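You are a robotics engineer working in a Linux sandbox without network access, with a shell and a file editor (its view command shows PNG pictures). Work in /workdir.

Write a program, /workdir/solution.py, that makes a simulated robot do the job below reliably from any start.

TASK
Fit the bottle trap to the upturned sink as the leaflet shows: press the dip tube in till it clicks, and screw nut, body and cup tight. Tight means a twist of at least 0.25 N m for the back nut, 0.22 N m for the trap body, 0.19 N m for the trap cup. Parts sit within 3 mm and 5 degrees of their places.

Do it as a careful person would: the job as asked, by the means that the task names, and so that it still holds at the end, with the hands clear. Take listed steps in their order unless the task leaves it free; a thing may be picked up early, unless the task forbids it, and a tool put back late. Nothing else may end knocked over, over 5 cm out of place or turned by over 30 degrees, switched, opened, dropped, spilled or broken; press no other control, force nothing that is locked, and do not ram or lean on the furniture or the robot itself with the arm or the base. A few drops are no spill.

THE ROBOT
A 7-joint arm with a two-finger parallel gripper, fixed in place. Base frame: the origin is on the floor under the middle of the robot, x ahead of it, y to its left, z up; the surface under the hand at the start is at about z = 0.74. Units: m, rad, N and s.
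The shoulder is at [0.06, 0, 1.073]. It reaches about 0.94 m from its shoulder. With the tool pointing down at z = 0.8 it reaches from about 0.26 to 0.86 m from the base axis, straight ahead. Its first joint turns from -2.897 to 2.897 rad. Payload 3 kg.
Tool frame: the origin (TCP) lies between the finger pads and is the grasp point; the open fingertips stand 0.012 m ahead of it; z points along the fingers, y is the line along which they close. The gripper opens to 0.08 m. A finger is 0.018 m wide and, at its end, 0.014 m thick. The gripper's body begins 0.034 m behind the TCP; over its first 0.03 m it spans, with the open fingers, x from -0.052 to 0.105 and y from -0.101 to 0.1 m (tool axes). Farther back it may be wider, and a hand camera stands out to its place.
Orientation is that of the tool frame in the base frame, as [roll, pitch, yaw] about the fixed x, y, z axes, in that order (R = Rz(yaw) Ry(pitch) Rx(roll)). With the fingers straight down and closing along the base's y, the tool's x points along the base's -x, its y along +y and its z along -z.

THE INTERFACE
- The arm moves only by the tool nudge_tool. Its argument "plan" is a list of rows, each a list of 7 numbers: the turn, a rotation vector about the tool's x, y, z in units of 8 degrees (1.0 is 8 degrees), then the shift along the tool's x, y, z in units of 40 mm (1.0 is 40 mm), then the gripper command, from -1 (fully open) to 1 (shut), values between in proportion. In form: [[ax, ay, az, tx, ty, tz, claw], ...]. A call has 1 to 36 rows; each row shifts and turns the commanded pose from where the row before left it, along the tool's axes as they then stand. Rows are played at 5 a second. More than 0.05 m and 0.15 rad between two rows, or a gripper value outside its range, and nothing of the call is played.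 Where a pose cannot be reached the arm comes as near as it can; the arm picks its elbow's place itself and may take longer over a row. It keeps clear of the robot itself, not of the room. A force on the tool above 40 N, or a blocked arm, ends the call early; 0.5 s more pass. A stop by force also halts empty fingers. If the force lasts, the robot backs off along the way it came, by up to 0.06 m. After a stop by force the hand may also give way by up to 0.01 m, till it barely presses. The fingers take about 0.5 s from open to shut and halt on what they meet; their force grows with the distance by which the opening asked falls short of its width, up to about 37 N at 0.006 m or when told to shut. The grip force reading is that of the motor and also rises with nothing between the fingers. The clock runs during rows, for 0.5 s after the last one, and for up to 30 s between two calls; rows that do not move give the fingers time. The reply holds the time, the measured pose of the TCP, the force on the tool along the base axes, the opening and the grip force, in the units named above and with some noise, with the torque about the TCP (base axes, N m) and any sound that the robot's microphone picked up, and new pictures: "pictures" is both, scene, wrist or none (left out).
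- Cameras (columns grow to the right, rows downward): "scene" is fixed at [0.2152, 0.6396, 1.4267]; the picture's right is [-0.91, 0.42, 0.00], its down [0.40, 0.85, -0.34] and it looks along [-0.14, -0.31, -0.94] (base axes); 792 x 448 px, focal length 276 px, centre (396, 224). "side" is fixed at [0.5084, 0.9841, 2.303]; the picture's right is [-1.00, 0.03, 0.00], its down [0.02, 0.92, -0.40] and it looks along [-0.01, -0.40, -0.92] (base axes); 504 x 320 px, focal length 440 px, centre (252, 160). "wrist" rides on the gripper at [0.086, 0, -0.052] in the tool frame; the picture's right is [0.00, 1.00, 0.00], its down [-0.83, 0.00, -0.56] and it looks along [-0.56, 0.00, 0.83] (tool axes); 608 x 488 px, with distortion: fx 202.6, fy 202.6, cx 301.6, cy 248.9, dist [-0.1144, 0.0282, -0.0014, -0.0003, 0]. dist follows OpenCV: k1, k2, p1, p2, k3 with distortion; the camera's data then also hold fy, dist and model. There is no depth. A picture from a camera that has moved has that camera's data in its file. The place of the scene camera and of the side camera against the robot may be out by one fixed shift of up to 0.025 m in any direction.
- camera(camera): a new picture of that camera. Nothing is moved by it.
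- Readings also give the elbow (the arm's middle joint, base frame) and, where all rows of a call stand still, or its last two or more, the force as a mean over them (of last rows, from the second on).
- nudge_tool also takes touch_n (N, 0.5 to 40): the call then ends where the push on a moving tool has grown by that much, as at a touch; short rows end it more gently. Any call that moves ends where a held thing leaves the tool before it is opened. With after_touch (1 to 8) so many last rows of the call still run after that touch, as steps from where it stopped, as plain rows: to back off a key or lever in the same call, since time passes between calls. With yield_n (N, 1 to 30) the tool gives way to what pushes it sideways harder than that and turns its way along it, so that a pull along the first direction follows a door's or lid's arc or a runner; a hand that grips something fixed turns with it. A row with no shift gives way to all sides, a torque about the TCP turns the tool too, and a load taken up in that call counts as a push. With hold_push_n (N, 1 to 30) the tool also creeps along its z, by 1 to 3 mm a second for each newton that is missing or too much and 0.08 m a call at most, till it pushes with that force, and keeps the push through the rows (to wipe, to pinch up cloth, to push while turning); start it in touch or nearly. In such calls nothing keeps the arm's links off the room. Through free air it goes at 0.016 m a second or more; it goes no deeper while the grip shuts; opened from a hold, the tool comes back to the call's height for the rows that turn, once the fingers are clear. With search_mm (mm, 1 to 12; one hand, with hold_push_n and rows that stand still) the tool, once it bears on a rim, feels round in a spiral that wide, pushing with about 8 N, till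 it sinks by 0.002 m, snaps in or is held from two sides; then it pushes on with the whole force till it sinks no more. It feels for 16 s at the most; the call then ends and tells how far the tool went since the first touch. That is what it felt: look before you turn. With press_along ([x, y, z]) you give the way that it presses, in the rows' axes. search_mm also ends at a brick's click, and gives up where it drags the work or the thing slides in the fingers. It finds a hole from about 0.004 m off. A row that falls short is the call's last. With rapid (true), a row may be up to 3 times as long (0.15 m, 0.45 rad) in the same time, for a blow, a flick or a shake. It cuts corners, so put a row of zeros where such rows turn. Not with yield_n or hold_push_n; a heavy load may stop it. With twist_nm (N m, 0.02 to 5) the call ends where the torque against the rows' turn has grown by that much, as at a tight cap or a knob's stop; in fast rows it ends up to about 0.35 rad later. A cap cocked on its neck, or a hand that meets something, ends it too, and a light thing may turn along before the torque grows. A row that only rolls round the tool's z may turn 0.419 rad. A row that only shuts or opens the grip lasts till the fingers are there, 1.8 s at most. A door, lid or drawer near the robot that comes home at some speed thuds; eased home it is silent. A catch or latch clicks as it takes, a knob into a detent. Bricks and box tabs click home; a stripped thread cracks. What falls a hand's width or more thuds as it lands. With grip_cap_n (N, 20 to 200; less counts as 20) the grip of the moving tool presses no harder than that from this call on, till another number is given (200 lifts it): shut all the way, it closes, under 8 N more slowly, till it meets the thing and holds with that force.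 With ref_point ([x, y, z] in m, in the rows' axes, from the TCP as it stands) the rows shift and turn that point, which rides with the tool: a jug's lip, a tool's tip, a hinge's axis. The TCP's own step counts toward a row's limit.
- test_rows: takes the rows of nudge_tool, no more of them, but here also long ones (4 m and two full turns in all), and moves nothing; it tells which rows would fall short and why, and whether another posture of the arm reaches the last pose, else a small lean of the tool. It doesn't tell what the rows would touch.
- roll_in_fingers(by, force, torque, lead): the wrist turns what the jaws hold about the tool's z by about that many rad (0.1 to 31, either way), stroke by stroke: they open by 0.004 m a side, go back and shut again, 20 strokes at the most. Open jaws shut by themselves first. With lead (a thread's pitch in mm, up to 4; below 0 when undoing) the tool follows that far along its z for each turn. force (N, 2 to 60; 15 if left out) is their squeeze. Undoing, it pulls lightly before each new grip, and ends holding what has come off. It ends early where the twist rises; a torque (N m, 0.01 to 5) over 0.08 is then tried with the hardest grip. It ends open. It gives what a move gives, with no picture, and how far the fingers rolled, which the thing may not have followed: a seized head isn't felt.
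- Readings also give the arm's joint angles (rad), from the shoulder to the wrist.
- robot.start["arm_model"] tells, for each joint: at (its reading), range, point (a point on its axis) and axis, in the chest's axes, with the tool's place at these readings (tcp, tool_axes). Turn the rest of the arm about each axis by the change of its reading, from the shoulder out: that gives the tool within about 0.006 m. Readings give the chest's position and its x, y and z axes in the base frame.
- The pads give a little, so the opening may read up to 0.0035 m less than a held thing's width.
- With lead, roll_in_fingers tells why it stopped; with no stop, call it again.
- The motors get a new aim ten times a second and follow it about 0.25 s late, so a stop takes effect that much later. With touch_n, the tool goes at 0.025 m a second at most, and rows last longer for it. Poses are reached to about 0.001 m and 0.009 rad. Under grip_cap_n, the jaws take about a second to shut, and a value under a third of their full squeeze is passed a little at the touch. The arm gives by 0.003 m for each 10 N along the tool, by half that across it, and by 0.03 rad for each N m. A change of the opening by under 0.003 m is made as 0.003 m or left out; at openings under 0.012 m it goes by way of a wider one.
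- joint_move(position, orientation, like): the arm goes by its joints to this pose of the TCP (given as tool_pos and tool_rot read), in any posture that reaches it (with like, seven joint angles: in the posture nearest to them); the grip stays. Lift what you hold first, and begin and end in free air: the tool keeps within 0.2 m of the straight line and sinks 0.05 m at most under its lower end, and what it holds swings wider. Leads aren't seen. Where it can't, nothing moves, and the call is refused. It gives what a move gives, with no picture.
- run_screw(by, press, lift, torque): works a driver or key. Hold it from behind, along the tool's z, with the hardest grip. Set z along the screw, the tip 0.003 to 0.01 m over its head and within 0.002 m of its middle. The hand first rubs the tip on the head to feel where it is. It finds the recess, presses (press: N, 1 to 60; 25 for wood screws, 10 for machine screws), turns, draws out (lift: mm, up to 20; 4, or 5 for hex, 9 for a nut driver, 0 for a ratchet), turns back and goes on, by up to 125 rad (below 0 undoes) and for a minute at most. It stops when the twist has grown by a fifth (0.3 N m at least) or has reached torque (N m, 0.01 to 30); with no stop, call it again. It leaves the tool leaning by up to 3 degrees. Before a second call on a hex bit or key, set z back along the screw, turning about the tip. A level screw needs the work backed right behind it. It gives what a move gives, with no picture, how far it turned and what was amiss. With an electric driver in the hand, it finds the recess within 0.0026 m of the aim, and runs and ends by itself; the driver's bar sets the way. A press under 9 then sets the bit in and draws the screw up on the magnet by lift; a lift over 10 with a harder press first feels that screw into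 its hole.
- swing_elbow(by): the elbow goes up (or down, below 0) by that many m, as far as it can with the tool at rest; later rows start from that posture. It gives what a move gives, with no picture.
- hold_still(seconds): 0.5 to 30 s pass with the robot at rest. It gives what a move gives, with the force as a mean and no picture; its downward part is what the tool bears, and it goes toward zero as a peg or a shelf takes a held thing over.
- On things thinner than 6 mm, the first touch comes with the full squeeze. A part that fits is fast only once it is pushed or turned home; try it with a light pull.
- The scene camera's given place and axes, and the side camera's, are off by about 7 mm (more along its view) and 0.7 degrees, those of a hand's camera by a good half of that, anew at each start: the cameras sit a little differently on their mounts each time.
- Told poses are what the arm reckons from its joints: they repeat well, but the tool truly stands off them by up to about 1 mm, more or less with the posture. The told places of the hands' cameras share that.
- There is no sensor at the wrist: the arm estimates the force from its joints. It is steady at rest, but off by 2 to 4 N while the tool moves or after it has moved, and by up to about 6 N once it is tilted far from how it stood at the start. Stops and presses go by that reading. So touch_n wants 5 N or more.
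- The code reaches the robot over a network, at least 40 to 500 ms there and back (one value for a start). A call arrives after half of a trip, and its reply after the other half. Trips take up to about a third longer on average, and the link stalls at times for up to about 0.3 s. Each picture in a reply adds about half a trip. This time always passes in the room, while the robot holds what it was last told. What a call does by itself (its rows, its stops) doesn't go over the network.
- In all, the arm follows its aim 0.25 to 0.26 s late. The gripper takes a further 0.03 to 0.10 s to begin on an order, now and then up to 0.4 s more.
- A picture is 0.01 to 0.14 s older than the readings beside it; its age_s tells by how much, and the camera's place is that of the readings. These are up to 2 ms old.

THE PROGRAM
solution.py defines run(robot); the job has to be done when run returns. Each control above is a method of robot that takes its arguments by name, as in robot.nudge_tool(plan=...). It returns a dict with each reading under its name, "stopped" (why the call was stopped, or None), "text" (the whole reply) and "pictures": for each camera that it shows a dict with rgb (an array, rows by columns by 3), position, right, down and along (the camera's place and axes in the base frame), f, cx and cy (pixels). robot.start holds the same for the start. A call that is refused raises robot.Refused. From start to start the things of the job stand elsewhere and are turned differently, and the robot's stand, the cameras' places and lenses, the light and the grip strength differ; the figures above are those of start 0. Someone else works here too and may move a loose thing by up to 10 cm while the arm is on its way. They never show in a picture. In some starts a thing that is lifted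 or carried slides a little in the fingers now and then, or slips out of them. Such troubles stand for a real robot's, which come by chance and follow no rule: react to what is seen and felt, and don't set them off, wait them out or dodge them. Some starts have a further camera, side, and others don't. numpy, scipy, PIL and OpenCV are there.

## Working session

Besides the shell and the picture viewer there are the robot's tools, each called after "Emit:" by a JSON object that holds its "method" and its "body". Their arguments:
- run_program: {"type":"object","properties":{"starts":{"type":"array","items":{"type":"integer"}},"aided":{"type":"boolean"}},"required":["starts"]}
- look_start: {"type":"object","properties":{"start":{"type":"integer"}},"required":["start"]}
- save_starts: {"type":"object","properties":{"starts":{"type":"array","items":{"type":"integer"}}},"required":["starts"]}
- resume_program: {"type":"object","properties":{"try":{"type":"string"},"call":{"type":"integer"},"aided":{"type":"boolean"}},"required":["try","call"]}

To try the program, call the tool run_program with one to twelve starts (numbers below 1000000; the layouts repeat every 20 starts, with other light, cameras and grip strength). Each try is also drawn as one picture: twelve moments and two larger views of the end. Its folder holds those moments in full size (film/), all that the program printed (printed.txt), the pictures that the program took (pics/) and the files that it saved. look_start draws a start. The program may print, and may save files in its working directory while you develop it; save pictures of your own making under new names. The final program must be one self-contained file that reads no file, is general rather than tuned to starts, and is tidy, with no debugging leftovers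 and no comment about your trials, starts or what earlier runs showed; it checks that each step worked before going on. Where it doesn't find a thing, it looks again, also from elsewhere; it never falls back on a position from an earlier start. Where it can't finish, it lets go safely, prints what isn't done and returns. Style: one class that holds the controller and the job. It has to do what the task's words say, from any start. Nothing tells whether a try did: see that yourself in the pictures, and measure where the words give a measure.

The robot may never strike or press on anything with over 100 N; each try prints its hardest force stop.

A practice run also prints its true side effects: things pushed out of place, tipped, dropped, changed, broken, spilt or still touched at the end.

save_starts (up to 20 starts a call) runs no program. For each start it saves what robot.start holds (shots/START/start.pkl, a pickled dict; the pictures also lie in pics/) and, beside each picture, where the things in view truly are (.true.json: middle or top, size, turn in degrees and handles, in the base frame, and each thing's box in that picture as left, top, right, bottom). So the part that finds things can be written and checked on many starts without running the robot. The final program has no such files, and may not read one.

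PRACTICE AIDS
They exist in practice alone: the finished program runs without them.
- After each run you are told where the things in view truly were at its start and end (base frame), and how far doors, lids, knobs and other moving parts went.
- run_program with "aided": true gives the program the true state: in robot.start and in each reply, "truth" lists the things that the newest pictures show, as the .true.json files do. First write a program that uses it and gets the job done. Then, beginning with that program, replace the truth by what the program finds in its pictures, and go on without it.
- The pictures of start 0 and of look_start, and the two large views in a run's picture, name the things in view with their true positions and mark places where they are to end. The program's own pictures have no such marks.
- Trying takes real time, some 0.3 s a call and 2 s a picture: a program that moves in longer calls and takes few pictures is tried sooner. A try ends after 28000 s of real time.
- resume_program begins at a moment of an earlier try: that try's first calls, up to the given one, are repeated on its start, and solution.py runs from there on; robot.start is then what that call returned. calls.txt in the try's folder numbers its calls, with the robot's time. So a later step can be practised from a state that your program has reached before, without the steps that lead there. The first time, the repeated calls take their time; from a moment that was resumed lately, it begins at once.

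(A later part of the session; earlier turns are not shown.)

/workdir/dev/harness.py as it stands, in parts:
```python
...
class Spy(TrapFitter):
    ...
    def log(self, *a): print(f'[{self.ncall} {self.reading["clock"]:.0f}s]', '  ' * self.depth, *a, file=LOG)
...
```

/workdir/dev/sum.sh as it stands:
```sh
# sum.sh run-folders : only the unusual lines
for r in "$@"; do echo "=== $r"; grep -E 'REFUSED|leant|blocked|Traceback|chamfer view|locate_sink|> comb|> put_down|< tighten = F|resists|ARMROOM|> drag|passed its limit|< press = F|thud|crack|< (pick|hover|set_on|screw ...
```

```bash
cd /workdir; cp -r src dev/src_w13b; sh dev/sum.sh runs/054_* 2>&1 | cut -c1-200; python dev/slips.py 49 | tail -30
```

```text
=== runs/054_start50
[203 404s]        . joint 0  p [482.4 204.2 840.5] e [-0.8  0.4 -0. ] F [-1.5 -0.6 -1.9] tz 0.09 op 61.6 q 0.59 0.26 -0.04 2.41 -0.78 0.69 -0.79 ARMROOM 10  
[204 405s]        . joint 0  p [483.  204.1 810. ] e [-0.2  0.3 -0.5] F [-1.   1.  -0.4] tz -0.07 op 61.6 q 0.59 0.34 -0.05 2.39 -0.83 0.64 -0.73 ARMROOM 10  
[205 406s]        . nudge 1 {'pictures': 'wrist'} p [483.  204.1 810.2] e [-0.2  0.3 -0.3] F [-1.   0.9 -0.8] tz -0.07 op 61.6 q 0.59 0.34 -0.05 2.39 -0.83 0.64 -0.73 ARM
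[206 409s]        . nudge 11 {'touch_n': 8} p [490.  191.3 782.1] e [-0.1  0.5  0. ] F [-1.5  3.2  0.3] tz -0.07 op 61.6 q 0.55 0.42 -0.05 2.37 -0.92 0.59 -0.67 ARMROOM 7
[207 411s]        . nudge 5 {'touch_n': 8} p [490.4 189.9 778.3] e [-0.5  0.8 -0.2] F [-0.8  0.7  0.7] tz -0.09 op 61.6 q 0.55 0.43 -0.05 2.36 -0.92 0.58 -0.67 ARMROOM 7 
[208 412s]        . nudge 1  p [490.5 190.1 778.5] e [-0.4  1.  -0. ] F [-0.7  1.3 -0.5] tz -0.14 op 44.7 q 0.55 0.43 -0.05 2.36 -0.92 0.59 -0.67 ARMROOM 7  
[210 415s]      > put_down
[268 541s]    < screw = RAISED RuntimeError('the fingers do not sit well on the body')  (119s)
[321 650s]        < chamfer view = -0.047  (1s)
[321 650s]      > put_down
[345 687s]        < chamfer view = 1.496  (1s)
lowers: 133.500 x1, 98.000 x1, 103.000 x1, 132.000 x1, 127.000 x1, 149.000 x1, 209.500 x4,
=== runs/054_start51
[228 528s]      > put_down
[229 531s]        REFUSED joint_move it found no way there; nothing moved
[326 763s]        < chamfer view = 1.208  (1s)
lowers: 133.500 x1, 98.000 x1, 103.000 x1, 132.000 x1, 127.000 x1, 149.000 x1, 209.500 x6,
=== runs/054_start52
[211 421s]      > put_down
[301 613s]      < tighten = False  (43s)
[329 669s]      > put_down
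[355 714s]        < chamfer view = 0.099  (1s)
[355 714s]      > put_down
[382 758s]        < chamfer view = 0.919  (1s)
lowers: 133.500 x1, 98.000 x1, 103.000 x1, 132.000 x1, 127.000 x1, 149.000 x1, 209.500 x1,
=== runs/054_start53
[158 363s]      < pick = RAISED RuntimeError('the gasket is not where it was')  (4s)
[221 493s]        . nudge 11 {'touch_n': 8} p [676.9 136.2 788. ] e [ 0.1 -0.6 -0.1] F [-1.9 -4.5 -0.3] tz 0.41 op 61.6 q 0.31 0.71 -0.01 1.82 -0.70 0.76 -1.46 ARMROOM 11
[222 495s]        . nudge 5 {'touch_n': 8} p [677.1 135.1 784.5] e [-0.2  0.  -0. ] F [-1.  -1.   0.1] tz 0.28 op 61.6 q 0.31 0.71 -0.02 1.82 -0.70 0.76 -1.46 ARMROOM 7  
[223 497s]        . nudge 1  p [677.1 135.  784.7] e [-0.2 -0.1  0.2] F [-1.1 -0.8  0. ] tz 0.27 op 44.8 q 0.31 0.71 -0.02 1.82 -0.70 0.76 -1.46 ARMROOM 7  
[226 501s]      > put_down
[319 687s]      < tighten = False  (110s)
[363 783s]        < chamfer view = 1.284  (1s)
lowers: 133.500 x1, 98.000 x1, 103.000 x1, 132.000 x1, 127.000 x1, 149.000 x1, 209.500 x1,
=== runs/054_start54
[210 466s]      > put_down
[234 509s]      > put_down
[235 511s]        REFUSED joint_move it found no way there; nothing moved
[313 691s]      < tighten = False  (27s)
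[353 794s]      > put_down
[379 843s]        < chamfer view = 1.158  (0s)
lowers: 133.500 x1, 98.000 x1, 103.000 x1, 132.000 x1, 127.000 x1, 149.000 x1, 209.500 x3,
=== runs/054_start55
[93 197s]      < pick = RAISED RuntimeError('stopped in row 6: the held thing left the tool; the commanded pose is now the measured one')  (11s)
[210 489s]        . nudge 11 {'touch_n': 8} p [ 538.8 -274.6  785.7] e [ 0.2  0.7 -0.1] F [-0.9 -0.5  0.4] tz 0.18 op 61.9 q -0.41 0.52 -0.14 2.21 -1.51 0.27 -0.96 ARMROO
[211 491s]        . nudge 4 {'touch_n': 8} p [ 538.9 -276.8  782.4] e [-0.3  0.4  0.1] F [-0.5 -0.5 -0.1] tz 0.11 op 61.9 q -0.41 0.53 -0.14 2.20 -1.52 0.27 -0.95 ARMROOM
[212 493s]        . nudge 1  p [ 539.  -276.8  782.6] e [-0.2  0.4  0.3] F [-0.6 -0.4  0. ] tz 0.11 op 44.5 q -0.41 0.53 -0.14 2.20 -1.52 0.27 -0.95 ARMROOM 11  
[214 496s]      > put_down
[215 499s]      < put_down = RAISED RuntimeError('stopped in row 4: the held thing left the tool; the commanded pose is now the measured one')  (4s)
[232 543s]        . joint 0  p [ 527.4 -223.   813.9] e [ 0.6  0.  -0.3] F [-1.2 -1.1 -0.3] tz -0.07 op 62.6 q -0.31 0.39 -0.07 2.31 -1.10 0.55 -1.02 ARMROOM 9  
[233 544s]        . nudge 1 {'pictures': 'wrist'} p [ 526.5 -222.7  814.3] e [-0.3  0.3  0.1] F [-0.8 -0.9 -0.7] tz -0.13 op 62.6 q -0.31 0.39 -0.07 2.31 -1.10 0.55 -1.02
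[234 547s]        . nudge 11 {'touch_n': 8} p [ 525.  -239.   787.1] e [ 0.2 -0.2  0.5] F [0.5 0.6 0.5] tz -0.18 op 62.6 q -0.32 0.47 -0.11 2.27 -1.16 0.50 -0.97 ARMROOM 
[235 549s]        . nudge 5 {'touch_n': 8} p [ 524.7 -240.7  783.2] e [0.  0.1 0. ] F [ 1.  -0.1  0.1] tz -0.08 op 62.6 q -0.32 0.48 -0.11 2.26 -1.17 0.49 -0.96 ARMROOM 6
[236 551s]        . nudge 1  p [ 524.7 -240.7  783.3] e [0.  0.1 0.1] F [0.9 0.  0.1] tz -0.11 op 44.2 q -0.32 0.48 -0.11 2.26 -1.17 0.49 -0.96 ARMROOM 6  
[238 554s]      > put_down
[339 794s]        < chamfer view = 0.104  (1s)
[339 794s]      > put_down
[361 845s]      > put_down
[383 889s]      > put_down
[406 932s]      < pick = RAISED RuntimeError('stopped in row 6: the held thing left the tool; the commanded pose is now the measured one')  (10s)
[425 967s]        < chamfer view = 0.085  (1s)
[425 967s]      > put_down
[448 1018s]      > put_down
[476 1074s]        < chamfer view = 1.148  (1s)
[477 1078s]        REFUSED joint_move it found no way there; nothing moved
lowers: 133.500 x1, 98.000 x1, 103.000 x1, 132.000 x1, 127.000 x1, 149.000 x1, 209.500 x1,
=== runs/054_start56
[96 185s]      < hover = RAISED RuntimeError('the held thing left the tool; the commanded pose is now the measured one')  (3s)
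[96 185s]    < set_on = RAISED RuntimeError('the held thing left the tool; the commanded pose is now the measured one')  (3s)
[237 491s]      > put_down
[262 537s]      > put_down
[266 548s]        REFUSED joint_move it found no way there; nothing moved
[268 550s]        REFUSED joint_move it found no way there; nothing moved
[269 550s]        REFUSED joint_move it found no way there; nothing moved
[271 552s]        REFUSED joint_move it found no way there; nothing moved
[273 553s]        REFUSED joint_move it found no way there; nothing moved
[274 553s]        REFUSED joint_move it found no way there; nothing moved
[276 555s]        REFUSED joint_move it found no way there; nothing moved
[278 556s]        REFUSED joint_move it found no way there; nothing moved
[279 556s]        REFUSED joint_move it found no way there; nothing moved
[280 556s]        REFUSED joint_move it found no way there; nothing moved
[282 557s]        REFUSED joint_move it found no way there; nothing moved
[283 557s]        REFUSED joint_move it found no way there; nothing moved
[285 558s]        REFUSED joint_move it found no way there; nothing moved
[286 558s]        REFUSED joint_move it found no way there; nothing moved
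[288 560s]        REFUSED joint_move it found no way there; nothing moved
[290 561s]        REFUSED joint_move it found no way there; nothing moved
[291 561s]        REFUSED joint_move it found no way there; nothing moved
[292 561s]        REFUSED joint_move it found no way there; nothing moved
[294 562s]        REFUSED joint_move it found no way there; nothing moved
[295 562s]        REFUSED joint_move it found no way there; nothing moved
[297 563s]        REFUSED joint_move it found no way there; nothing moved
[299 564s]        REFUSED joint_move it found no way there; nothing moved
[300 564s]        REFUSED joint_move it found no way there; nothing moved
[302 565s]        REFUSED joint_move it found no way there; nothing moved
[303 565s]        REFUSED joint_move it found no way there; nothing moved
[305 566s]        REFUSED joint_move it found no way there; nothing moved
[351 668s]    < screw = RAISED RuntimeError('the fingers do not sit well on the body')  (66s)
[423 825s]        < chamfer view = 1.569  (1s)
lowers: 133.500 x1, 98.000 x1, 103.000 x1, 132.000 x1, 127.000 x1, 149.000 x15, 209.500 x1,
=== runs/054_start57
[186 392s]        . nudge 7 {'hold_push_n': 12} p [382.7 417.7 894.6] e [0. 0. 0.] F [-1.5  1.   0. ] tz -0.03 op 24.3 q 0.86 0.21 0.05 2.30 -0.02 0.63 0.10  stopped in r
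[186 392s]      < press = RAISED RuntimeError('stopped in row 3: the force on the tool passed its limit at 40 N (the readings are from after the stop); the commanded pose
[186 392s]    < seat_gasket = RAISED RuntimeError('stopped in row 3: the force on the tool passed its limit at 40 N (the readings are from after the stop); the commanded 
[222 460s]      > put_down
[325 690s]        < chamfer view = 1.264  (1s)
lowers: 133.500 x1, 98.000 x1, 103.000 x1, 132.000 x1, 127.000 x1, 149.000 x1, 209.500 x6,
=== runs/054_start58
[207 428s]      > put_down
[297 623s]        < chamfer view = 0.080  (0s)
[297 623s]      > put_down
[322 666s]        < chamfer view = 1.387  (0s)
lowers: 133.500 x1, 98.000 x1, 103.000 x1, 132.000 x1, 127.000 x1, 149.000 x1, 209.500 x1,
=== runs/054_start59
[212 435s]      > put_down
[313 650s]        < chamfer view = 1.171  (1s)
lowers: 133.500 x1, 98.000 x1, 103.000 x1, 132.000 x1, 127.000 x1, 149.000 x1, 209.500 x1,
=== runs/054_start60
[226 552s]      > put_down
[315 783s]        < chamfer view = 1.003  (1s)
lowers: 133.500 x1, 98.000 x1, 103.000 x1, 132.000 x1, 127.000 x1, 149.000 x1, 209.500 x1,
=== runs/054_start61
[189 303s]    < set_on = RAISED RuntimeError('the nut does not find its way')  (130s)
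[189 303s]      > put_down
[329 598s]      > put_down
[425 797s]        < chamfer view = 1.247  (1s)
[460 871s]      < pick = RAISED RuntimeError('the cup is not where it was')  (4s)
lowers: 133.500 x1, 98.000 x1, 103.000 x30, 132.000 x1, 127.000 x1, 149.000 x1, 209.500 x1,
049_start32  gasket pick      nudge z   29 r_sink  309 -> moved    0 r_sink  309 reach  618 tilt   0 
049_start33  body   pick      nudge z   69 r_sink  253 -> moved  109 r_sink  353 reach  751 tilt  89 
049_start38  gasket hover     joint z  148 r_sink  271 -> moved   53 r_sink  317 reach  589 tilt 180 
049_start38  gasket put_down  nudge z   74 r_sink  308 -> moved   44 r_sink  342 reach  594 tilt 180 
049_start38  gasket put_down  joint z   83 r_sink  457 -> moved   59 r_sink  475 reach  653 tilt 180 
049_start38  body   hover     nudge z  210 r_sink  462 -> moved    3 r_sink  461 reach  636 tilt   0 
049_start38  tube   pick      nudge z   60 r_sink  285 -> moved   37 r_sink  307 reach  699 tilt  90 
049_start39  tube   hover     nudge z  269 r_sink  312 -> moved   53 r_sink  284 reach  814 tilt  90 
049_start39  cup    hover     nudge z  204 r_sink  434 -> moved  186 r_sink  509 reach  974 tilt  93 NOT FITTED
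052_start41  tube   measure_c joint z  135 r_sink  453 -> moved  675 r_sink  252 reach  506 tilt  84 NOT FITTED
052_start42  body   pick      nudge z  150 r_sink  413 -> moved   11 r_sink  403 reach  610 tilt   0 
052_start42  body   pick      nudge z  144 r_sink  414 -> moved   11 r_sink  411 reach  609 tilt   0 
052_start42  tube   measure_c joint z  139 r_sink  464 -> moved  213 r_sink  272 reach  479 tilt  90 
052_start43  washer pick      nudge z   69 r_sink  363 -> moved   10 r_sink  366 reach  677 tilt   0 
052_start46  nut    hover     joint z  184 r_sink    0 -> moved    0 r_sink    0 reach  653 tilt   0 
052_start46  body   pick      nudge z  142 r_sink  311 -> moved   10 r_sink  303 reach  672 tilt   0 
052_start48  seal   hover     joint z  110 r_sink  179 -> moved   16 r_sink  184 reach  619 tilt   0 
052_start48  seal   hover     joint z  199 r_sink   51 -> moved   27 r_sink   70 reach  627 tilt  13 
052_start48  seal   hover     joint z  196 r_sink   32 -> moved   20 r_sink   51 reach  634 tilt  14 
052_start48  nut    hover     joint z  176 r_sink   88 -> moved   92 r_sink  157 reach  731 tilt   3 NOT FITTED
054_start55  nut    pick      nudge z   66 r_sink  462 -> moved    1 r_sink  461 reach  644 tilt  18 
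054_start55  body   put_down  nudge z  190 r_sink  225 -> moved   30 r_sink  234 reach  592 tilt  88 
054_start55  tube   pick      nudge z   68 r_sink  240 -> moved   40 r_sink  272 reach  640 tilt  90 
054_start56  nut    hover     joint z   94 r_sink  175 -> moved    1 r_sink  176 reach  669 tilt  18 
31 runs
```

```bash
cd /workdir; for r in runs/054_*; do echo -n "$r: "; python - "$r" <<'EOF'
import sys,re
L=open(sys.argv[1]+'/log.txt').read().split('\n')
out=[];cur=None
for l in L:
    if '> tighten' in l: cur=[l.split()[-1],[]]
    elif '< tighten' in l: out.append(f'{cur[0]} {max(cur[1]):.2f} n{len(cur[1])} {l.split("=")[1].split()[0]}'); cur=None
    elif cur and ' tz ' in l: cur[1].append(float(re.search(r' tz (\S+)',l).group(1)))
print(out, 'snap' if any('snap' in l or 'click' in l for l in L) else 'NO SNAP')
EOF
done; ls runs/054_start50 | grep -v '^[vom][0-9]' | head -30
```

```text
runs/054_start50: ['nut 0.77 n5 True', 'body 0.81 n2 True', 'cup 0.79 n2 True'] snap
runs/054_start51: ['nut 0.64 n9 True', 'body 0.77 n9 True', 'cup 0.80 n17 True'] snap
runs/054_start52: ['nut 0.72 n4 True', 'body 0.34 n15 False', 'body 0.83 n4 True', 'cup 1.00 n7 True'] snap
runs/054_start53: ['nut 0.78 n4 True', 'body 0.39 n40 False', 'body 0.59 n5 True', 'cup 0.78 n12 True'] snap
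runs/054_start54: ['nut 0.73 n6 True', 'body 0.21 n8 False', 'body 0.77 n15 True', 'cup 0.77 n3 True'] snap
runs/054_start55: ['nut 0.76 n4 True', 'body 0.61 n10 True', 'cup 1.00 n5 True'] snap
runs/054_start56: ['nut 0.81 n3 True', 'body 0.92 n9 True', 'cup 0.78 n3 True'] snap
runs/054_start57: ['nut 0.79 n3 True', 'body 0.74 n17 True', 'cup 0.97 n3 True'] snap
runs/054_start58: ['nut 0.93 n3 True', 'body 1.14 n4 True', 'cup 0.86 n17 True'] snap
runs/054_start59: ['nut 0.58 n5 True', 'body 0.69 n9 True', 'cup 0.87 n6 True'] snap
runs/054_start60: ['nut 0.61 n5 True', 'body 0.67 n4 True', 'cup 0.95 n11 True'] snap
runs/054_start61: ['nut 0.83 n3 True', 'body 0.72 n10 True', 'cup 0.97 n3 True'] snap
calls.txt
film
film.png
log.txt
pics
printed.txt
s_body_197.pkl
s_cup_371.pkl
s_gasket_153.pkl
s_nut_82.pkl
s_seal_28.pkl
s_tube_305.pkl
s_washer_54.pkl
solution.py
```

```bash
cd /workdir; awk -F'[][ ]' '$2>=258 && $2<=312' runs/054_start56/log.txt | cut -c1-210 | head -100
```

```text
[258 531s]        . nudge 11 {'touch_n': 8} p [272.1 485.1 784.4] e [0.1 0.3 0.2] F [ 0.8  0.4 -2.1] tz 0.01 op 61.2 q 0.64 0.56 0.39 2.20 -2.33 0.20 -0.97   
[259 532s]        . nudge 4 {'touch_n': 8} p [273.1 487.1 781. ] e [0.1 0.5 0.3] F [ 1.1  1.2 -2. ] tz 0.07 op 61.2 q 0.64 0.58 0.39 2.19 -2.33 0.20 -0.97   
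[260 534s]        . nudge 1  p [273. 487. 781.] e [-0.   0.4  0.3] F [ 1.1  1.2 -1.9] tz 0.07 op 45.2 q 0.64 0.58 0.39 2.19 -2.33 0.20 -0.97   
[261 536s]        . nudge 6  p [272.8 486.5 821.4] e [-0.2 -0.1  0.7] F [ 1.2  0.7 -3. ] tz 0.04 op 45.2 q 0.68 0.46 0.34 2.23 -2.20 0.12 -1.06   
[262 537s]        . nudge 1 {'pictures': 'wrist'} p [272.9 486.4 821.2] e [-0.1 -0.2  0.5] F [ 1.3  0.7 -3.3] tz 0.05 op 45.2 q 0.68 0.46 0.34 2.23 -2.20 0.12 -1.06   
[262 537s]        < check_load view = None body at [310.1 524.4 819.8] tilt 89.2 load [84.2 -0.2 53. ] axis [-84.8   0.3 -53. ] (1s)
[262 537s]      < pick = None  (10s)
[262 537s]      > put_down
[262 537s]        < plan_rest = [[285.  532.5 851.4],0]  (0s)
[263 540s]        . nudge 4  p [273.3 485.9 911.1] e [ 0.4 -0.5 -0.1] F [ 1.3  0.  -2.6] tz -0.02 op 45.2 q 0.81 0.19 0.17 2.41 -1.50 -0.01 -1.72   
[264 542s]        . nudge 3  p [273.1 485.5 971.6] e [-0.3 -0.4  0.2] F [ 0.2  1.1 -3.1] tz 0.04 op 45.2 q 0.67 -0.01 0.41 2.58 -0.55 0.03 -2.57   
[265 544s]        . nudge 2  p [ 272.8  485.5 1001.7] e [-0.3 -0.   0.2] F [ 1.1  0.3 -4. ] tz -0.10 op 45.2 q 0.77 -0.09 0.37 2.59 -0.20 0.09 -2.85   
[266 548s]        . joint 0  p [253.1 457.  826.4] e [ 0.   0.1 -0.1] F [ 0.8  0.6 -2.5] tz -0.01 op 45.2 q 1.64 0.36 -0.41 2.34 -0.22 0.58 -0.44   
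[266 548s]        REFUSED joint_move it found no way there; nothing moved
[267 548s]        . joint 0  p [253.1 457.  826.4] e [ 0.   0.1 -0.1] F [ 0.8  0.6 -2.5] tz -0.01 op 45.2 q 1.64 0.36 -0.41 2.34 -0.22 0.58 -0.44   
[268 550s]        . joint 0  p [278.8 449.2 834.9] e [-0.1 -0.3  0.4] F [-0.1  0.6 -2.9] tz 0.16 op 45.2 q 2.08 0.58 -0.79 2.21 -0.26 0.82 0.79   
[268 550s]        REFUSED joint_move it found no way there; nothing moved
[269 550s]        . joint 0  p [278.8 449.2 834.9] e [-0.1 -0.3  0.4] F [-0.1  0.6 -2.9] tz 0.16 op 45.2 q 2.08 0.58 -0.79 2.21 -0.26 0.82 0.79   
[269 550s]        REFUSED joint_move it found no way there; nothing moved
[270 550s]        . joint 0  p [278.8 449.2 834.9] e [-0.1 -0.3  0.4] F [-0.1  0.6 -2.9] tz 0.16 op 45.2 q 2.08 0.58 -0.79 2.21 -0.26 0.82 0.79   
[271 552s]        . joint 0  p [283.  456.5 854. ] e [0.1 0.7 0.6] F [ 0.1  1.9 -3.2] tz 0.12 op 45.2 q 2.18 0.63 -0.89 2.18 -0.26 0.88 1.09   
[271 552s]        REFUSED joint_move it found no way there; nothing moved
[272 552s]        . joint 0  p [283.  456.5 854. ] e [0.1 0.7 0.6] F [ 0.1  1.9 -3.2] tz 0.12 op 45.2 q 2.18 0.63 -0.89 2.18 -0.26 0.88 1.09   
[273 553s]        . nudge 3  p [283.4 466.6 879.7] e [0.1 0.6 0.1] F [ 0.4  0.8 -4.5] tz 0.01 op 45.2 q 2.30 0.69 -0.99 2.15 -0.27 0.94 1.40   
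[273 553s]        REFUSED joint_move it found no way there; nothing moved
[274 553s]        . joint 0  p [283.4 466.6 879.7] e [0.1 0.6 0.1] F [ 0.4  0.8 -4.5] tz 0.01 op 45.2 q 2.30 0.69 -0.99 2.15 -0.27 0.94 1.40   
[274 553s]        REFUSED joint_move it found no way there; nothing moved
[275 553s]        . joint 0  p [283.4 466.6 879.7] e [0.1 0.6 0.1] F [ 0.4  0.8 -4.5] tz 0.01 op 45.2 q 2.30 0.69 -0.99 2.15 -0.27 0.94 1.40   
[276 555s]        . nudge 3  p [277.6 479.7 913.6] e [-0.3  0.3  0.6] F [-0.1  2.3 -4.7] tz -0.02 op 45.2 q 2.29 0.62 -0.95 2.10 -0.44 1.05 1.82   
[276 555s]        REFUSED joint_move it found no way there; nothing moved
[277 555s]        . joint 0  p [277.6 479.7 913.6] e [-0.3  0.3  0.6] F [-0.1  2.3 -4.7] tz -0.02 op 45.2 q 2.29 0.62 -0.95 2.10 -0.44 1.05 1.82   
[278 556s]        . nudge 3  p [271.5 486.6 933.6] e [0. 0. 0.] F [ 0.2  1.5 -4.3] tz 0.09 op 45.2 q 2.31 0.59 -0.96 2.09 -0.50 1.10 2.02  out of reach, approached as far as the arm can: row 2 (row 2: the arm w
[278 556s]        REFUSED joint_move it found no way there; nothing moved
[279 556s]        . joint 0  p [271.5 486.6 933.6] e [0. 0. 0.] F [ 0.2  1.5 -4.3] tz 0.09 op 45.2 q 2.31 0.59 -0.96 2.09 -0.50 1.10 2.02  out of reach, approached as far as the arm can: row 2 (row 2: the arm w
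[279 556s]        REFUSED joint_move it found no way there; nothing moved
[280 556s]        . joint 0  p [271.5 486.6 933.6] e [0. 0. 0.] F [ 0.2  1.5 -4.3] tz 0.09 op 45.2 q 2.31 0.59 -0.96 2.09 -0.50 1.10 2.02  out of reach, approached as far as the arm can: row 2 (row 2: the arm w
[280 556s]        REFUSED joint_move it found no way there; nothing moved
[281 556s]        . joint 0  p [271.5 486.6 933.6] e [0. 0. 0.] F [ 0.2  1.5 -4.3] tz 0.09 op 45.2 q 2.31 0.59 -0.96 2.09 -0.50 1.10 2.02  out of reach, approached as far as the arm can: row 2 (row 2: the arm w
[282 557s]        . nudge 1  p [275.1 491.6 913.8] e [-0.5  0.3 -0.1] F [ 0.4  1.8 -3.5] tz -0.01 op 45.2 q 2.26 0.66 -0.92 2.04 -0.44 1.11 2.04   
[282 557s]        REFUSED joint_move it found no way there; nothing moved
[283 557s]        . joint 0  p [275.1 491.6 913.8] e [-0.5  0.3 -0.1] F [ 0.4  1.8 -3.5] tz -0.01 op 45.2 q 2.26 0.66 -0.92 2.04 -0.44 1.11 2.04   
[283 557s]        REFUSED joint_move it found no way there; nothing moved
[284 557s]        . joint 0  p [275.1 491.6 913.8] e [-0.5  0.3 -0.1] F [ 0.4  1.8 -3.5] tz -0.01 op 45.2 q 2.26 0.66 -0.92 2.04 -0.44 1.11 2.04   
[285 558s]        . nudge 1  p [277.9 494.5 902.4] e [-0.2  1.2 -0.4] F [ 1.   0.4 -3.3] tz 0.06 op 45.2 q 2.26 0.72 -0.93 2.02 -0.39 1.10 2.03   
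[285 558s]        REFUSED joint_move it found no way there; nothing moved
[286 558s]        . joint 0  p [277.9 494.5 902.4] e [-0.2  1.2 -0.4] F [ 1.   0.4 -3.3] tz 0.06 op 45.2 q 2.26 0.72 -0.93 2.02 -0.39 1.10 2.03   
[286 558s]        REFUSED joint_move it found no way there; nothing moved
[287 558s]        . joint 0  p [277.9 494.5 902.4] e [-0.2  1.2 -0.4] F [ 1.   0.4 -3.3] tz 0.06 op 45.2 q 2.26 0.72 -0.93 2.02 -0.39 1.10 2.03   
[288 560s]        . nudge 1  p [279.  496.  897.6] e [-0.3  0.4 -0.4] F [ 0.7  1.5 -3.4] tz 0.03 op 45.2 q 2.27 0.75 -0.94 2.01 -0.36 1.09 2.02   
[288 560s]        REFUSED joint_move it found no way there; nothing moved
[289 560s]        . joint 0  p [279.  496.  897.6] e [-0.3  0.4 -0.4] F [ 0.7  1.5 -3.4] tz 0.03 op 45.2 q 2.27 0.75 -0.94 2.01 -0.36 1.09 2.02   
[290 561s]        . nudge 1  p [279.5 501.1 899.1] e [-0.8  0.7 -0.1] F [ 0.   0.8 -4.5] tz 0.06 op 45.2 q 2.27 0.76 -0.94 1.99 -0.36 1.09 2.03   
[290 561s]        REFUSED joint_move it found no way there; nothing moved
[291 561s]        . joint 0  p [279.5 501.1 899.1] e [-0.8  0.7 -0.1] F [ 0.   0.8 -4.5] tz 0.06 op 45.2 q 2.27 0.76 -0.94 1.99 -0.36 1.09 2.03   
[291 561s]        REFUSED joint_move it found no way there; nothing moved
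[292 561s]        . joint 0  p [279.5 501.1 899.1] e [-0.8  0.7 -0.1] F [ 0.   0.8 -4.5] tz 0.06 op 45.2 q 2.27 0.76 -0.94 1.99 -0.36 1.09 2.03   
[292 561s]        REFUSED joint_move it found no way there; nothing moved
[293 561s]        . joint 0  p [279.5 501.1 899.1] e [-0.8  0.7 -0.1] F [ 0.   0.8 -4.5] tz 0.06 op 45.2 q 2.27 0.76 -0.94 1.99 -0.36 1.09 2.03   
[294 562s]        . nudge 1  p [282.5 503.5 887.7] e [-0.1  0.5  0. ] F [ 0.6  2.4 -3.5] tz 0.04 op 45.2 q 2.27 0.81 -0.95 1.97 -0.31 1.08 2.02   
[294 562s]        REFUSED joint_move it found no way there; nothing moved
[295 562s]        . joint 0  p [282.5 503.5 887.7] e [-0.1  0.5  0. ] F [ 0.6  2.4 -3.5] tz 0.04 op 45.2 q 2.27 0.81 -0.95 1.97 -0.31 1.08 2.02   
[295 562s]        REFUSED joint_move it found no way there; nothing moved
[296 562s]        . joint 0  p [282.5 503.5 887.7] e [-0.1  0.5  0. ] F [ 0.6  2.4 -3.5] tz 0.04 op 45.2 q 2.27 0.81 -0.95 1.97 -0.31 1.08 2.02   
[297 563s]        . nudge 1  p [283.6 505.  882.6] e [-0.2  0.3  0.1] F [ 0.9  3.1 -3.1] tz 0.02 op 45.2 q 2.28 0.85 -0.96 1.96 -0.27 1.07 2.02   
[297 563s]        REFUSED joint_move it found no way there; nothing moved
[298 563s]        . joint 0  p [283.6 505.  882.6] e [-0.2  0.3  0.1] F [ 0.9  3.1 -3.1] tz 0.02 op 45.2 q 2.28 0.85 -0.96 1.96 -0.27 1.07 2.02   
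[299 564s]        . nudge 1  p [284.7 510.  881. ] e [-0.5  1.2 -0.1] F [ 0.6  1.4 -3.9] tz 0.10 op 45.2 q 2.29 0.88 -0.98 1.95 -0.24 1.06 2.01   
[299 564s]        REFUSED joint_move it found no way there; nothing moved
[300 564s]        . joint 0  p [284.7 510.  881. ] e [-0.5  1.2 -0.1] F [ 0.6  1.4 -3.9] tz 0.10 op 45.2 q 2.29 0.88 -0.98 1.95 -0.24 1.06 2.01   
[300 564s]        REFUSED joint_move it found no way there; nothing moved
[301 564s]        . joint 0  p [284.7 510.  881. ] e [-0.5  1.2 -0.1] F [ 0.6  1.4 -3.9] tz 0.10 op 45.2 q 2.29 0.88 -0.98 1.95 -0.24 1.06 2.01   
[302 565s]        . nudge 1  p [286.5 516.6 875.4] e [-0.7  0.7 -0.1] F [ 0.2  1.8 -4.3] tz 0.12 op 45.2 q 2.30 0.93 -0.99 1.93 -0.21 1.04 2.01   
[302 565s]        REFUSED joint_move it found no way there; nothing moved
[303 565s]        . joint 0  p [286.5 516.6 875.4] e [-0.7  0.7 -0.1] F [ 0.2  1.8 -4.3] tz 0.12 op 45.2 q 2.30 0.93 -0.99 1.93 -0.21 1.04 2.01   
[303 565s]        REFUSED joint_move it found no way there; nothing moved
[304 565s]        . joint 0  p [286.5 516.6 875.4] e [-0.7  0.7 -0.1] F [ 0.2  1.8 -4.3] tz 0.12 op 45.2 q 2.30 0.93 -0.99 1.93 -0.21 1.04 2.01   
[305 566s]        . nudge 1  p [287.4 520.4 873.2] e [-0.6  0.5  0. ] F [ 0.5  1.6 -5.2] tz -0.01 op 45.2 q 2.31 0.96 -1.01 1.92 -0.17 1.03 2.00   
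[305 566s]        REFUSED joint_move it found no way there; nothing moved
[306 566s]        . joint 0  p [287.4 520.4 873.2] e [-0.6  0.5  0. ] F [ 0.5  1.6 -5.2] tz -0.01 op 45.2 q 2.31 0.96 -1.01 1.92 -0.17 1.03 2.00   
[307 567s]        . nudge 1  p [284.5 533.6 881.7] e [-0.5  1.1  0.3] F [ 0.9  1.3 -4.1] tz -0.12 op 45.2 q 2.31 0.95 -1.01 1.91 -0.21 1.01 2.03   
[308 568s]        . nudge 1 {'pictures': 'wrist'} p [284.6 533.5 881.6] e [-0.4  1.   0.2] F [ 1.1  1.2 -4. ] tz -0.11 op 45.2 q 2.31 0.95 -1.01 1.91 -0.21 1.01 2.03   
[308 568s]        < check_load view = None body at [294.8 543.3 829.8] tilt 4.9 load [80.  -0.2 59.9] axis [-79.8   0.5 -60.3] (1s)
[309 570s]        . nudge 1  p [284.5 532.6 877.5] e [-1.2  0.6  0.6] F [ 1.3  1.  -3. ] tz -0.01 op 45.2 q 2.33 0.93 -1.04 1.95 -0.12 0.95 1.98   
[310 572s]        . nudge 7 {'touch_n': 7} p [285.6 532.8 857.1] e [-0.1  0.8  0.1] F [ 1.   1.5 -4. ] tz 0.09 op 45.2 q 2.33 1.01 -1.04 1.94 -0.04 0.92 1.95   
[311 574s]        . nudge 10 {'touch_n': 6} p [285.3 533.4 852.7] e [-0.4  1.3  0. ] F [ 0.8  1.6 -3. ] tz 0.13 op 45.2 q 2.33 1.02 -1.03 1.93 -0.04 0.92 1.95  stopped in row 9: the force on the tool changed by
[312 575s]        . nudge 1  p [285.4 533.2 853.5] e [-0.3  1.1 -0.2] F [ 0.8  1.6 -4.1] tz 0.09 op 45.2 q 2.33 1.01 -1.03 1.93 -0.04 0.92 1.95   
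```

```bash
cd /workdir; grep -h 'out of reach, approached' runs/05[2-4]_*/log.txt | sed 's/.* q /q /' | cut -c1-330 | sort | uniq | head -20; awk -F'[][ ]' '$2>=312 && $2<=356' runs/054_start56/log.txt | cut -c1-230 | head -90
```

```text
q 2.31 0.59 -0.96 2.09 -0.50 1.10 2.02  out of reach, approached as far as the arm can: row 2 (row 2: the arm would meet the robot's body; short by 0.007 m and 0.052 rad) 
[312 575s]        . nudge 1  p [285.4 533.2 853.5] e [-0.3  1.1 -0.2] F [ 0.8  1.6 -4.1] tz 0.09 op 45.2 q 2.33 1.01 -1.03 1.93 -0.04 0.92 1.95   
[313 576s]        . nudge 1  p [285.4 533.2 853.5] e [-0.3  1.1 -0.2] F [ 0.8  1.7 -3.3] tz 0.08 op 56.2 q 2.33 1.01 -1.03 1.93 -0.04 0.92 1.95   
[314 578s]        . nudge 5  p [260.2 546.2 875.7] e [-0.2  0.6  0.3] F [ 0.3  0.6 -3.5] tz 0.21 op 56.2 q 2.30 0.90 -0.97 1.90 -0.17 1.01 2.04   
[314 578s]      < put_down = None  (46s)
[314 578s]      > locate body
[314 578s]        > look_closely body [291.8 545.6 801.7]
[314 578s]        < look_closely = RAISED RuntimeError('there is no free way')  (2s)
[314 578s]      < locate = RAISED RuntimeError('there is no free way') body at [291.8 545.6 801.7] tilt 0.4 (2s)
[314 578s]    < fetch = RAISED RuntimeError('there is no free way')  (115s)
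[314 578s]    > let_go
[315 581s]      . nudge 1  p [260.3 546.2 875.4] e [-0.1  0.6 -0. ] F [ 0.3  0.8 -3.5] tz 0.21 op 70.3 q 2.30 0.90 -0.97 1.90 -0.17 1.01 2.04   
[316 583s]      . nudge 6  p [260.3 546.3 915.7] e [-0.1  0.7  0.3] F [ 0.6  1.5 -4.7] tz -0.01 op 70.3 q 2.29 0.78 -0.96 1.90 -0.29 1.07 2.07   
[316 583s]    < let_go = None  (2s)
[316 583s]    > fetch body
[316 583s]      > locate body
[316 583s]        > look_closely body [291.8 545.6 801.7]
[317 586s]          . joint 0  p [ 282.   541.8 1096. ] e [0.3 0.  0.3] F [-0.3 -0.1 -3.1] tz -0.01 op 70.3 q 1.23 0.06 -0.03 1.95 -0.08 1.06 0.86   
[318 587s]          . joint 0  p [ 281.5  541.9 1014.2] e [-0.2  0.1  0.4] F [ 0.5  0.5 -3. ] tz 0.20 op 70.3 q 1.21 0.14 -0.01 2.07 -0.09 0.87 0.88   
[319 588s]          . joint 0  p [281.6 541.9 932.3] e [-0.1  0.1  0.4] F [0.1 0.8 0. ] tz 0.12 op 70.3 q 1.20 0.26 -0.01 2.13 -0.11 0.68 0.90   
[320 589s]          . nudge 1 {'pictures': 'wrist'} p [281.5 541.9 932.3] e [-0.2  0.1  0.4] F [0.1 0.7 0. ] tz 0.14 op 70.3 q 1.20 0.26 -0.01 2.13 -0.11 0.68 0.90   
[321 592s]          . joint 0  p [293.7 534.9 931.9] e [-0.1 -0.1 -0. ] F [ 1.6  0.3 -1.4] tz 0.11 op 70.3 q 1.04 0.26 0.12 2.15 0.04 0.67 -0.67   
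[322 593s]          . nudge 1 {'pictures': 'wrist'} p [293.8 534.9 932.1] e [ 0.  -0.1  0.2] F [ 1.6  0.3 -1.4] tz 0.11 op 70.3 q 1.04 0.26 0.11 2.15 0.04 0.67 -0.67   
[322 593s]          < match body = [0.726,[284.9 533.3 751.9]]  (3s)
[322 593s]        < look_closely = [0.726,[284.8 533.2 752. ]]  (10s)
[322 593s]      < locate = None body at [291.3 544.6 800. ] tilt 0.0 (10s)
[322 593s]      < plan_grasp body = plan(cost 0.2 slant 0 h 98 op 62 skew 0)  (1s)
[322 593s]      > pick body plan(cost 0.2 slant 0 h 98 op 62 skew 0)
[323 598s]        . nudge 1  p [293.8 534.9 932. ] e [ 0.  -0.1  0.1] F [ 1.6  0.3 -1.4] tz 0.11 op 61.2 q 1.04 0.26 0.11 2.15 0.04 0.67 -0.67   
[324 602s]        . joint 0  p [284.2 533.3 886. ] e [-0.5  0.3  0.5] F [ 0.1  0.5 -0.5] tz 0.11 op 61.2 q 1.31 0.35 -0.13 2.12 0.07 0.67 1.22   
[325 603s]        . nudge 1 {'pictures': 'wrist'} p [284.4 533.3 885.6] e [-0.3  0.3  0.1] F [ 0.2  0.6 -0.6] tz 0.10 op 61.2 q 1.30 0.35 -0.13 2.12 0.07 0.67 1.22   
[326 606s]        . nudge 11 {'touch_n': 8} p [284.5 533.3 853.9] e [-0.2  0.1  0.4] F [-0.6  0.6 -0.5] tz 0.21 op 61.2 q 1.29 0.42 -0.12 2.12 0.09 0.61 1.21   
[327 607s]        . nudge 5 {'touch_n': 8} p [284.5 533.5 849.9] e [-0.2  0.3  0.4] F [ 0.   0.8 -0.6] tz 0.26 op 61.2 q 1.29 0.43 -0.12 2.12 0.09 0.60 1.21   
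[328 609s]        . nudge 1  p [284.4 533.6 850. ] e [-0.3  0.4  0.5] F [ 0.   0.8 -0.7] tz 0.27 op 45.2 q 1.29 0.43 -0.12 2.12 0.09 0.60 1.21   
[329 611s]        . nudge 6  p [285.  533.5 889.8] e [0.4 0.3 0.3] F [ 0.5  1.4 -1.6] tz 0.11 op 45.2 q 1.30 0.35 -0.13 2.11 0.07 0.68 1.22   
[330 612s]        . nudge 1 {'pictures': 'wrist'} p [284.9 533.3 889.5] e [0.3 0.1 0. ] F [ 0.5  1.3 -1.6] tz 0.12 op 45.2 q 1.30 0.35 -0.13 2.11 0.07 0.68 1.22   
[330 612s]        < check_load view = None body at [292.  545.  839.5] tilt 0.1 load [-0.4 -0.  98. ] axis [   0.     0.1 -100. ] (1s)
[330 612s]      < pick = None  (12s)
[330 612s]    < fetch = None  (23s)
[330 612s]    > set_on body
[330 612s]      > hover body
[331 619s]        . joint 0  p [ 509.   326.6 1041.4] e [ 0.2 -0.1  0.4] F [-0.5  0.8 -3.2] tz 0.12 op 45.2 q 0.66 0.05 -0.03 2.09 0.00 1.00 -2.42   
[332 620s]        . joint 0  p [ 509.1  326.4 1005.7] e [ 0.3 -0.3 -0.3] F [-0.1  0.2 -1.3] tz 0.10 op 45.2 q 0.66 0.09 -0.03 2.13 0.01 0.92 -2.42   
[333 620s]        . nudge 1 {'pictures': 'wrist'} p [ 509.1  326.4 1006. ] e [ 0.3 -0.3  0. ] F [-0.1  0.2 -1.2] tz 0.11 op 45.2 q 0.66 0.09 -0.03 2.13 0.01 0.92 -2.42   
[333 620s]        < check_load view = None body at [502.3 314.9 956. ] tilt 0.2 load [-0.6 -0.3 98. ] axis [   0.     0.2 -100. ] (1s)
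[333 620s]        < track_stack [view] = True sink at [508.1 326.3 807. ] tilt 0.0 axis [508.1 326.3 740. ] (0s)
[334 622s]        . nudge 3  p [508.5 325.8 985.4] e [-0.2 -0.4  0.4] F [ 1.   0.2 -1.1] tz 0.16 op 45.2 q 0.65 0.12 -0.03 2.15 0.01 0.87 -2.39   
[335 623s]        . nudge 1 {'pictures': 'wrist'} p [508.5 325.9 985.7] e [-0.2 -0.3  0.7] F [ 1.   0.2 -1.2] tz 0.16 op 45.2 q 0.65 0.12 -0.03 2.15 0.01 0.87 -2.39   
[335 623s]        < check_load view = None body at [501.3 314.8 935.7] tilt 0.4 load [-0.7 -0.3 98. ] axis [   0.1    0.3 -100. ] (1s)
[335 623s]        < track_stack [view] = True sink at [507.9 326.6 807. ] tilt 0.0 axis [507.9 326.6 740. ] (0s)
[335 623s]      < hover = arr  (13s)
[336 625s]      . nudge 3  p [508.6 326.  979.7] e [ 0.  -0.4  0.7] F [ 0.7 -0.4 -1.3] tz 0.28 op 45.2 q 0.65 0.13 -0.03 2.16 0.01 0.85 -2.38   
[337 629s]        . nudge 15 {'touch_n': 6} p [508.5 326.6 967.7] e [-0.1  0.2 -0. ] F [-2.2 -0.2 -0.8] tz 0.18 op 45.2 q 0.65 0.15 -0.02 2.17 0.01 0.83 -2.38  stopped in row 13: the force on the tool changed by as much as was ask
[337 629s]      < lower 127.000 = 129.752  (3s)
[337 629s]    < set_on = None  (18s)
[337 629s]    > screw body
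[338 631s]      . nudge 7 {'hold_push_n': 4} p [508.5 326.6 967.7] e [-0.1  0.2 -0. ] F [-2.5 -1.   4.8] tz 0.18 op 45.2 q 0.65 0.15 -0.02 2.17 0.01 0.83 -2.38   
[339 633s]      . nudge 7 {'hold_push_n': 8} p [508.5 326.6 967.7] e [-0.1  0.2 -0. ] F [-3.3 -1.5  6.8] tz 0.17 op 45.2 q 0.65 0.15 -0.02 2.17 0.01 0.83 -2.38   
[340 640s]      . nudge 35 {'hold_push_n': 14, 'twist_nm': 0.38} p [508.2 326.  965.1] e [-0.4 -0.4  0. ] F [-2.3 -5.1 13.3] tz 0.18 op 44.5 q 0.89 0.16 -0.26 2.16 0.05 0.83 1.72   
[341 642s]      . nudge 7 {'hold_push_n': 2} p [508.2 326.  965.1] e [-0.4 -0.4  0. ] F [ 0.8 -2.7  1.2] tz 0.17 op 44.5 q 0.89 0.16 -0.26 2.17 0.05 0.83 1.72   
[341 642s]      > regrip body
[342 644s]        . nudge 1  p [508.2 326.  965.1] e [-0.4 -0.4  0. ] F [ 0.8  0.1 -1.3] tz 0.15 op 63.5 q 0.88 0.16 -0.26 2.17 0.05 0.83 1.72   
[343 647s]        . nudge 11  p [508.7 326.1 964. ] e [ 0.1 -0.3 -1.1] F [ 0.2  0.7 -0.5] tz -0.04 op 63.5 q 0.50 0.15 0.13 2.17 -0.04 0.82 -2.54   
[344 648s]        . nudge 1  p [508.3 326.6 964.1] e [ 0.3  0.  -0.6] F [ 0.4  0.8 -0.5] tz 0.00 op 63.5 q 0.50 0.15 0.13 2.17 -0.04 0.82 -2.53   
[345 649s]        . nudge 1  p [508.3 326.7 963.9] e [ 0.3  0.1 -0.8] F [ 0.3  0.7 -0.3] tz 0.01 op 45.2 q 0.50 0.15 0.13 2.17 -0.02 0.82 -2.54   
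[345 649s]      < regrip = None  (5s)
[346 659s]      . nudge 35 {'hold_push_n': 14, 'twist_nm': 0.38} p [507.9 327.2 961.4] e [-0.1  0.6  0. ] F [-3.4 -4.5 12.4] tz 0.13 op 45.2 q 0.76 0.16 -0.13 2.17 0.02 0.81 1.61   
[347 661s]      . nudge 7 {'hold_push_n': 2} p [507.9 327.1 961.4] e [-0.1  0.5  0. ] F [-0.8 -2.2  2.8] tz 0.11 op 45.2 q 0.76 0.16 -0.13 2.17 0.02 0.81 1.61   
[347 661s]      > regrip body
[348 663s]        . nudge 1  p [507.8 327.1 961.4] e [-0.2  0.5  0. ] F [ 0.2 -0.3 -1.6] tz 0.07 op 64.2 q 0.76 0.16 -0.13 2.17 0.02 0.81 1.61   
[349 666s]        . nudge 11  p [507.3 326.6 959.9] e [-0.7  0.  -1.5] F [ 0.1  0.9 -1.4] tz 0.04 op 64.2 q 0.39 0.16 0.24 2.17 -0.06 0.81 -2.54   
[350 666s]        . nudge 1  p [507.6 326.4 960. ] e [-0.4 -0.2 -2.2] F [ 0.3  1.  -1.5] tz 0.05 op 64.2 q 0.39 0.16 0.24 2.17 -0.06 0.81 -2.53   
[351 668s]        . nudge 1  p [507.4 326.8 960.9] e [-0.6  0.2 -1.3] F [ 0.2  0.6 -1.8] tz 0.10 op 54.3 q 0.39 0.16 0.24 2.17 -0.06 0.81 -2.54   
[351 668s]      < regrip = RAISED RuntimeError('the fingers do not sit well on the body')  (6s)
[351 668s]    < screw = RAISED RuntimeError('the fingers do not sit well on the body')  (66s)
[351 668s]    > let_go
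[352 669s]      . nudge 1  p [507.4 326.8 960.9] e [-0.6  0.2 -1.3] F [ 0.3  0.7 -1.9] tz 0.07 op 68.4 q 0.39 0.16 0.24 2.17 -0.06 0.81 -2.54   
[353 671s]      . nudge 6  p [ 507.9  326.8 1000.7] e [-0.1  0.2 -1.5] F [ 0.3 -0.3 -2.2] tz 0.10 op 68.4 q 0.39 0.10 0.25 2.14 -0.04 0.91 -2.55   
[353 671s]    < let_go = None  (1s)
[353 671s]    > inspect body
[353 671s]      > seen_on_stack body
[354 674s]        . joint 0  p [ 505.9  321.2 1036.1] e [-0.1  0.4  0.8] F [ 1.1  0.1 -2.4] tz 0.04 op 68.4 q 0.39 -0.03 0.21 2.24 0.18 0.78 -0.79   
[355 675s]        . nudge 1 {'pictures': 'wrist'} p [ 505.8  321.1 1035.9] e [-0.2  0.3  0.6] F [ 1.1  0.1 -2.4] tz 0.06 op 68.4 q 0.39 -0.03 0.21 2.24 0.18 0.78 -0.79   
[356 678s]        . joint 0  p [ 501.9  327.9 1035. ] e [ 0.   0.4 -0.3] F [ 0.4  0.6 -1.3] tz 0.13 op 68.4 q 0.39 -0.02 0.28 2.23 -0.20 0.81 0.93   
```

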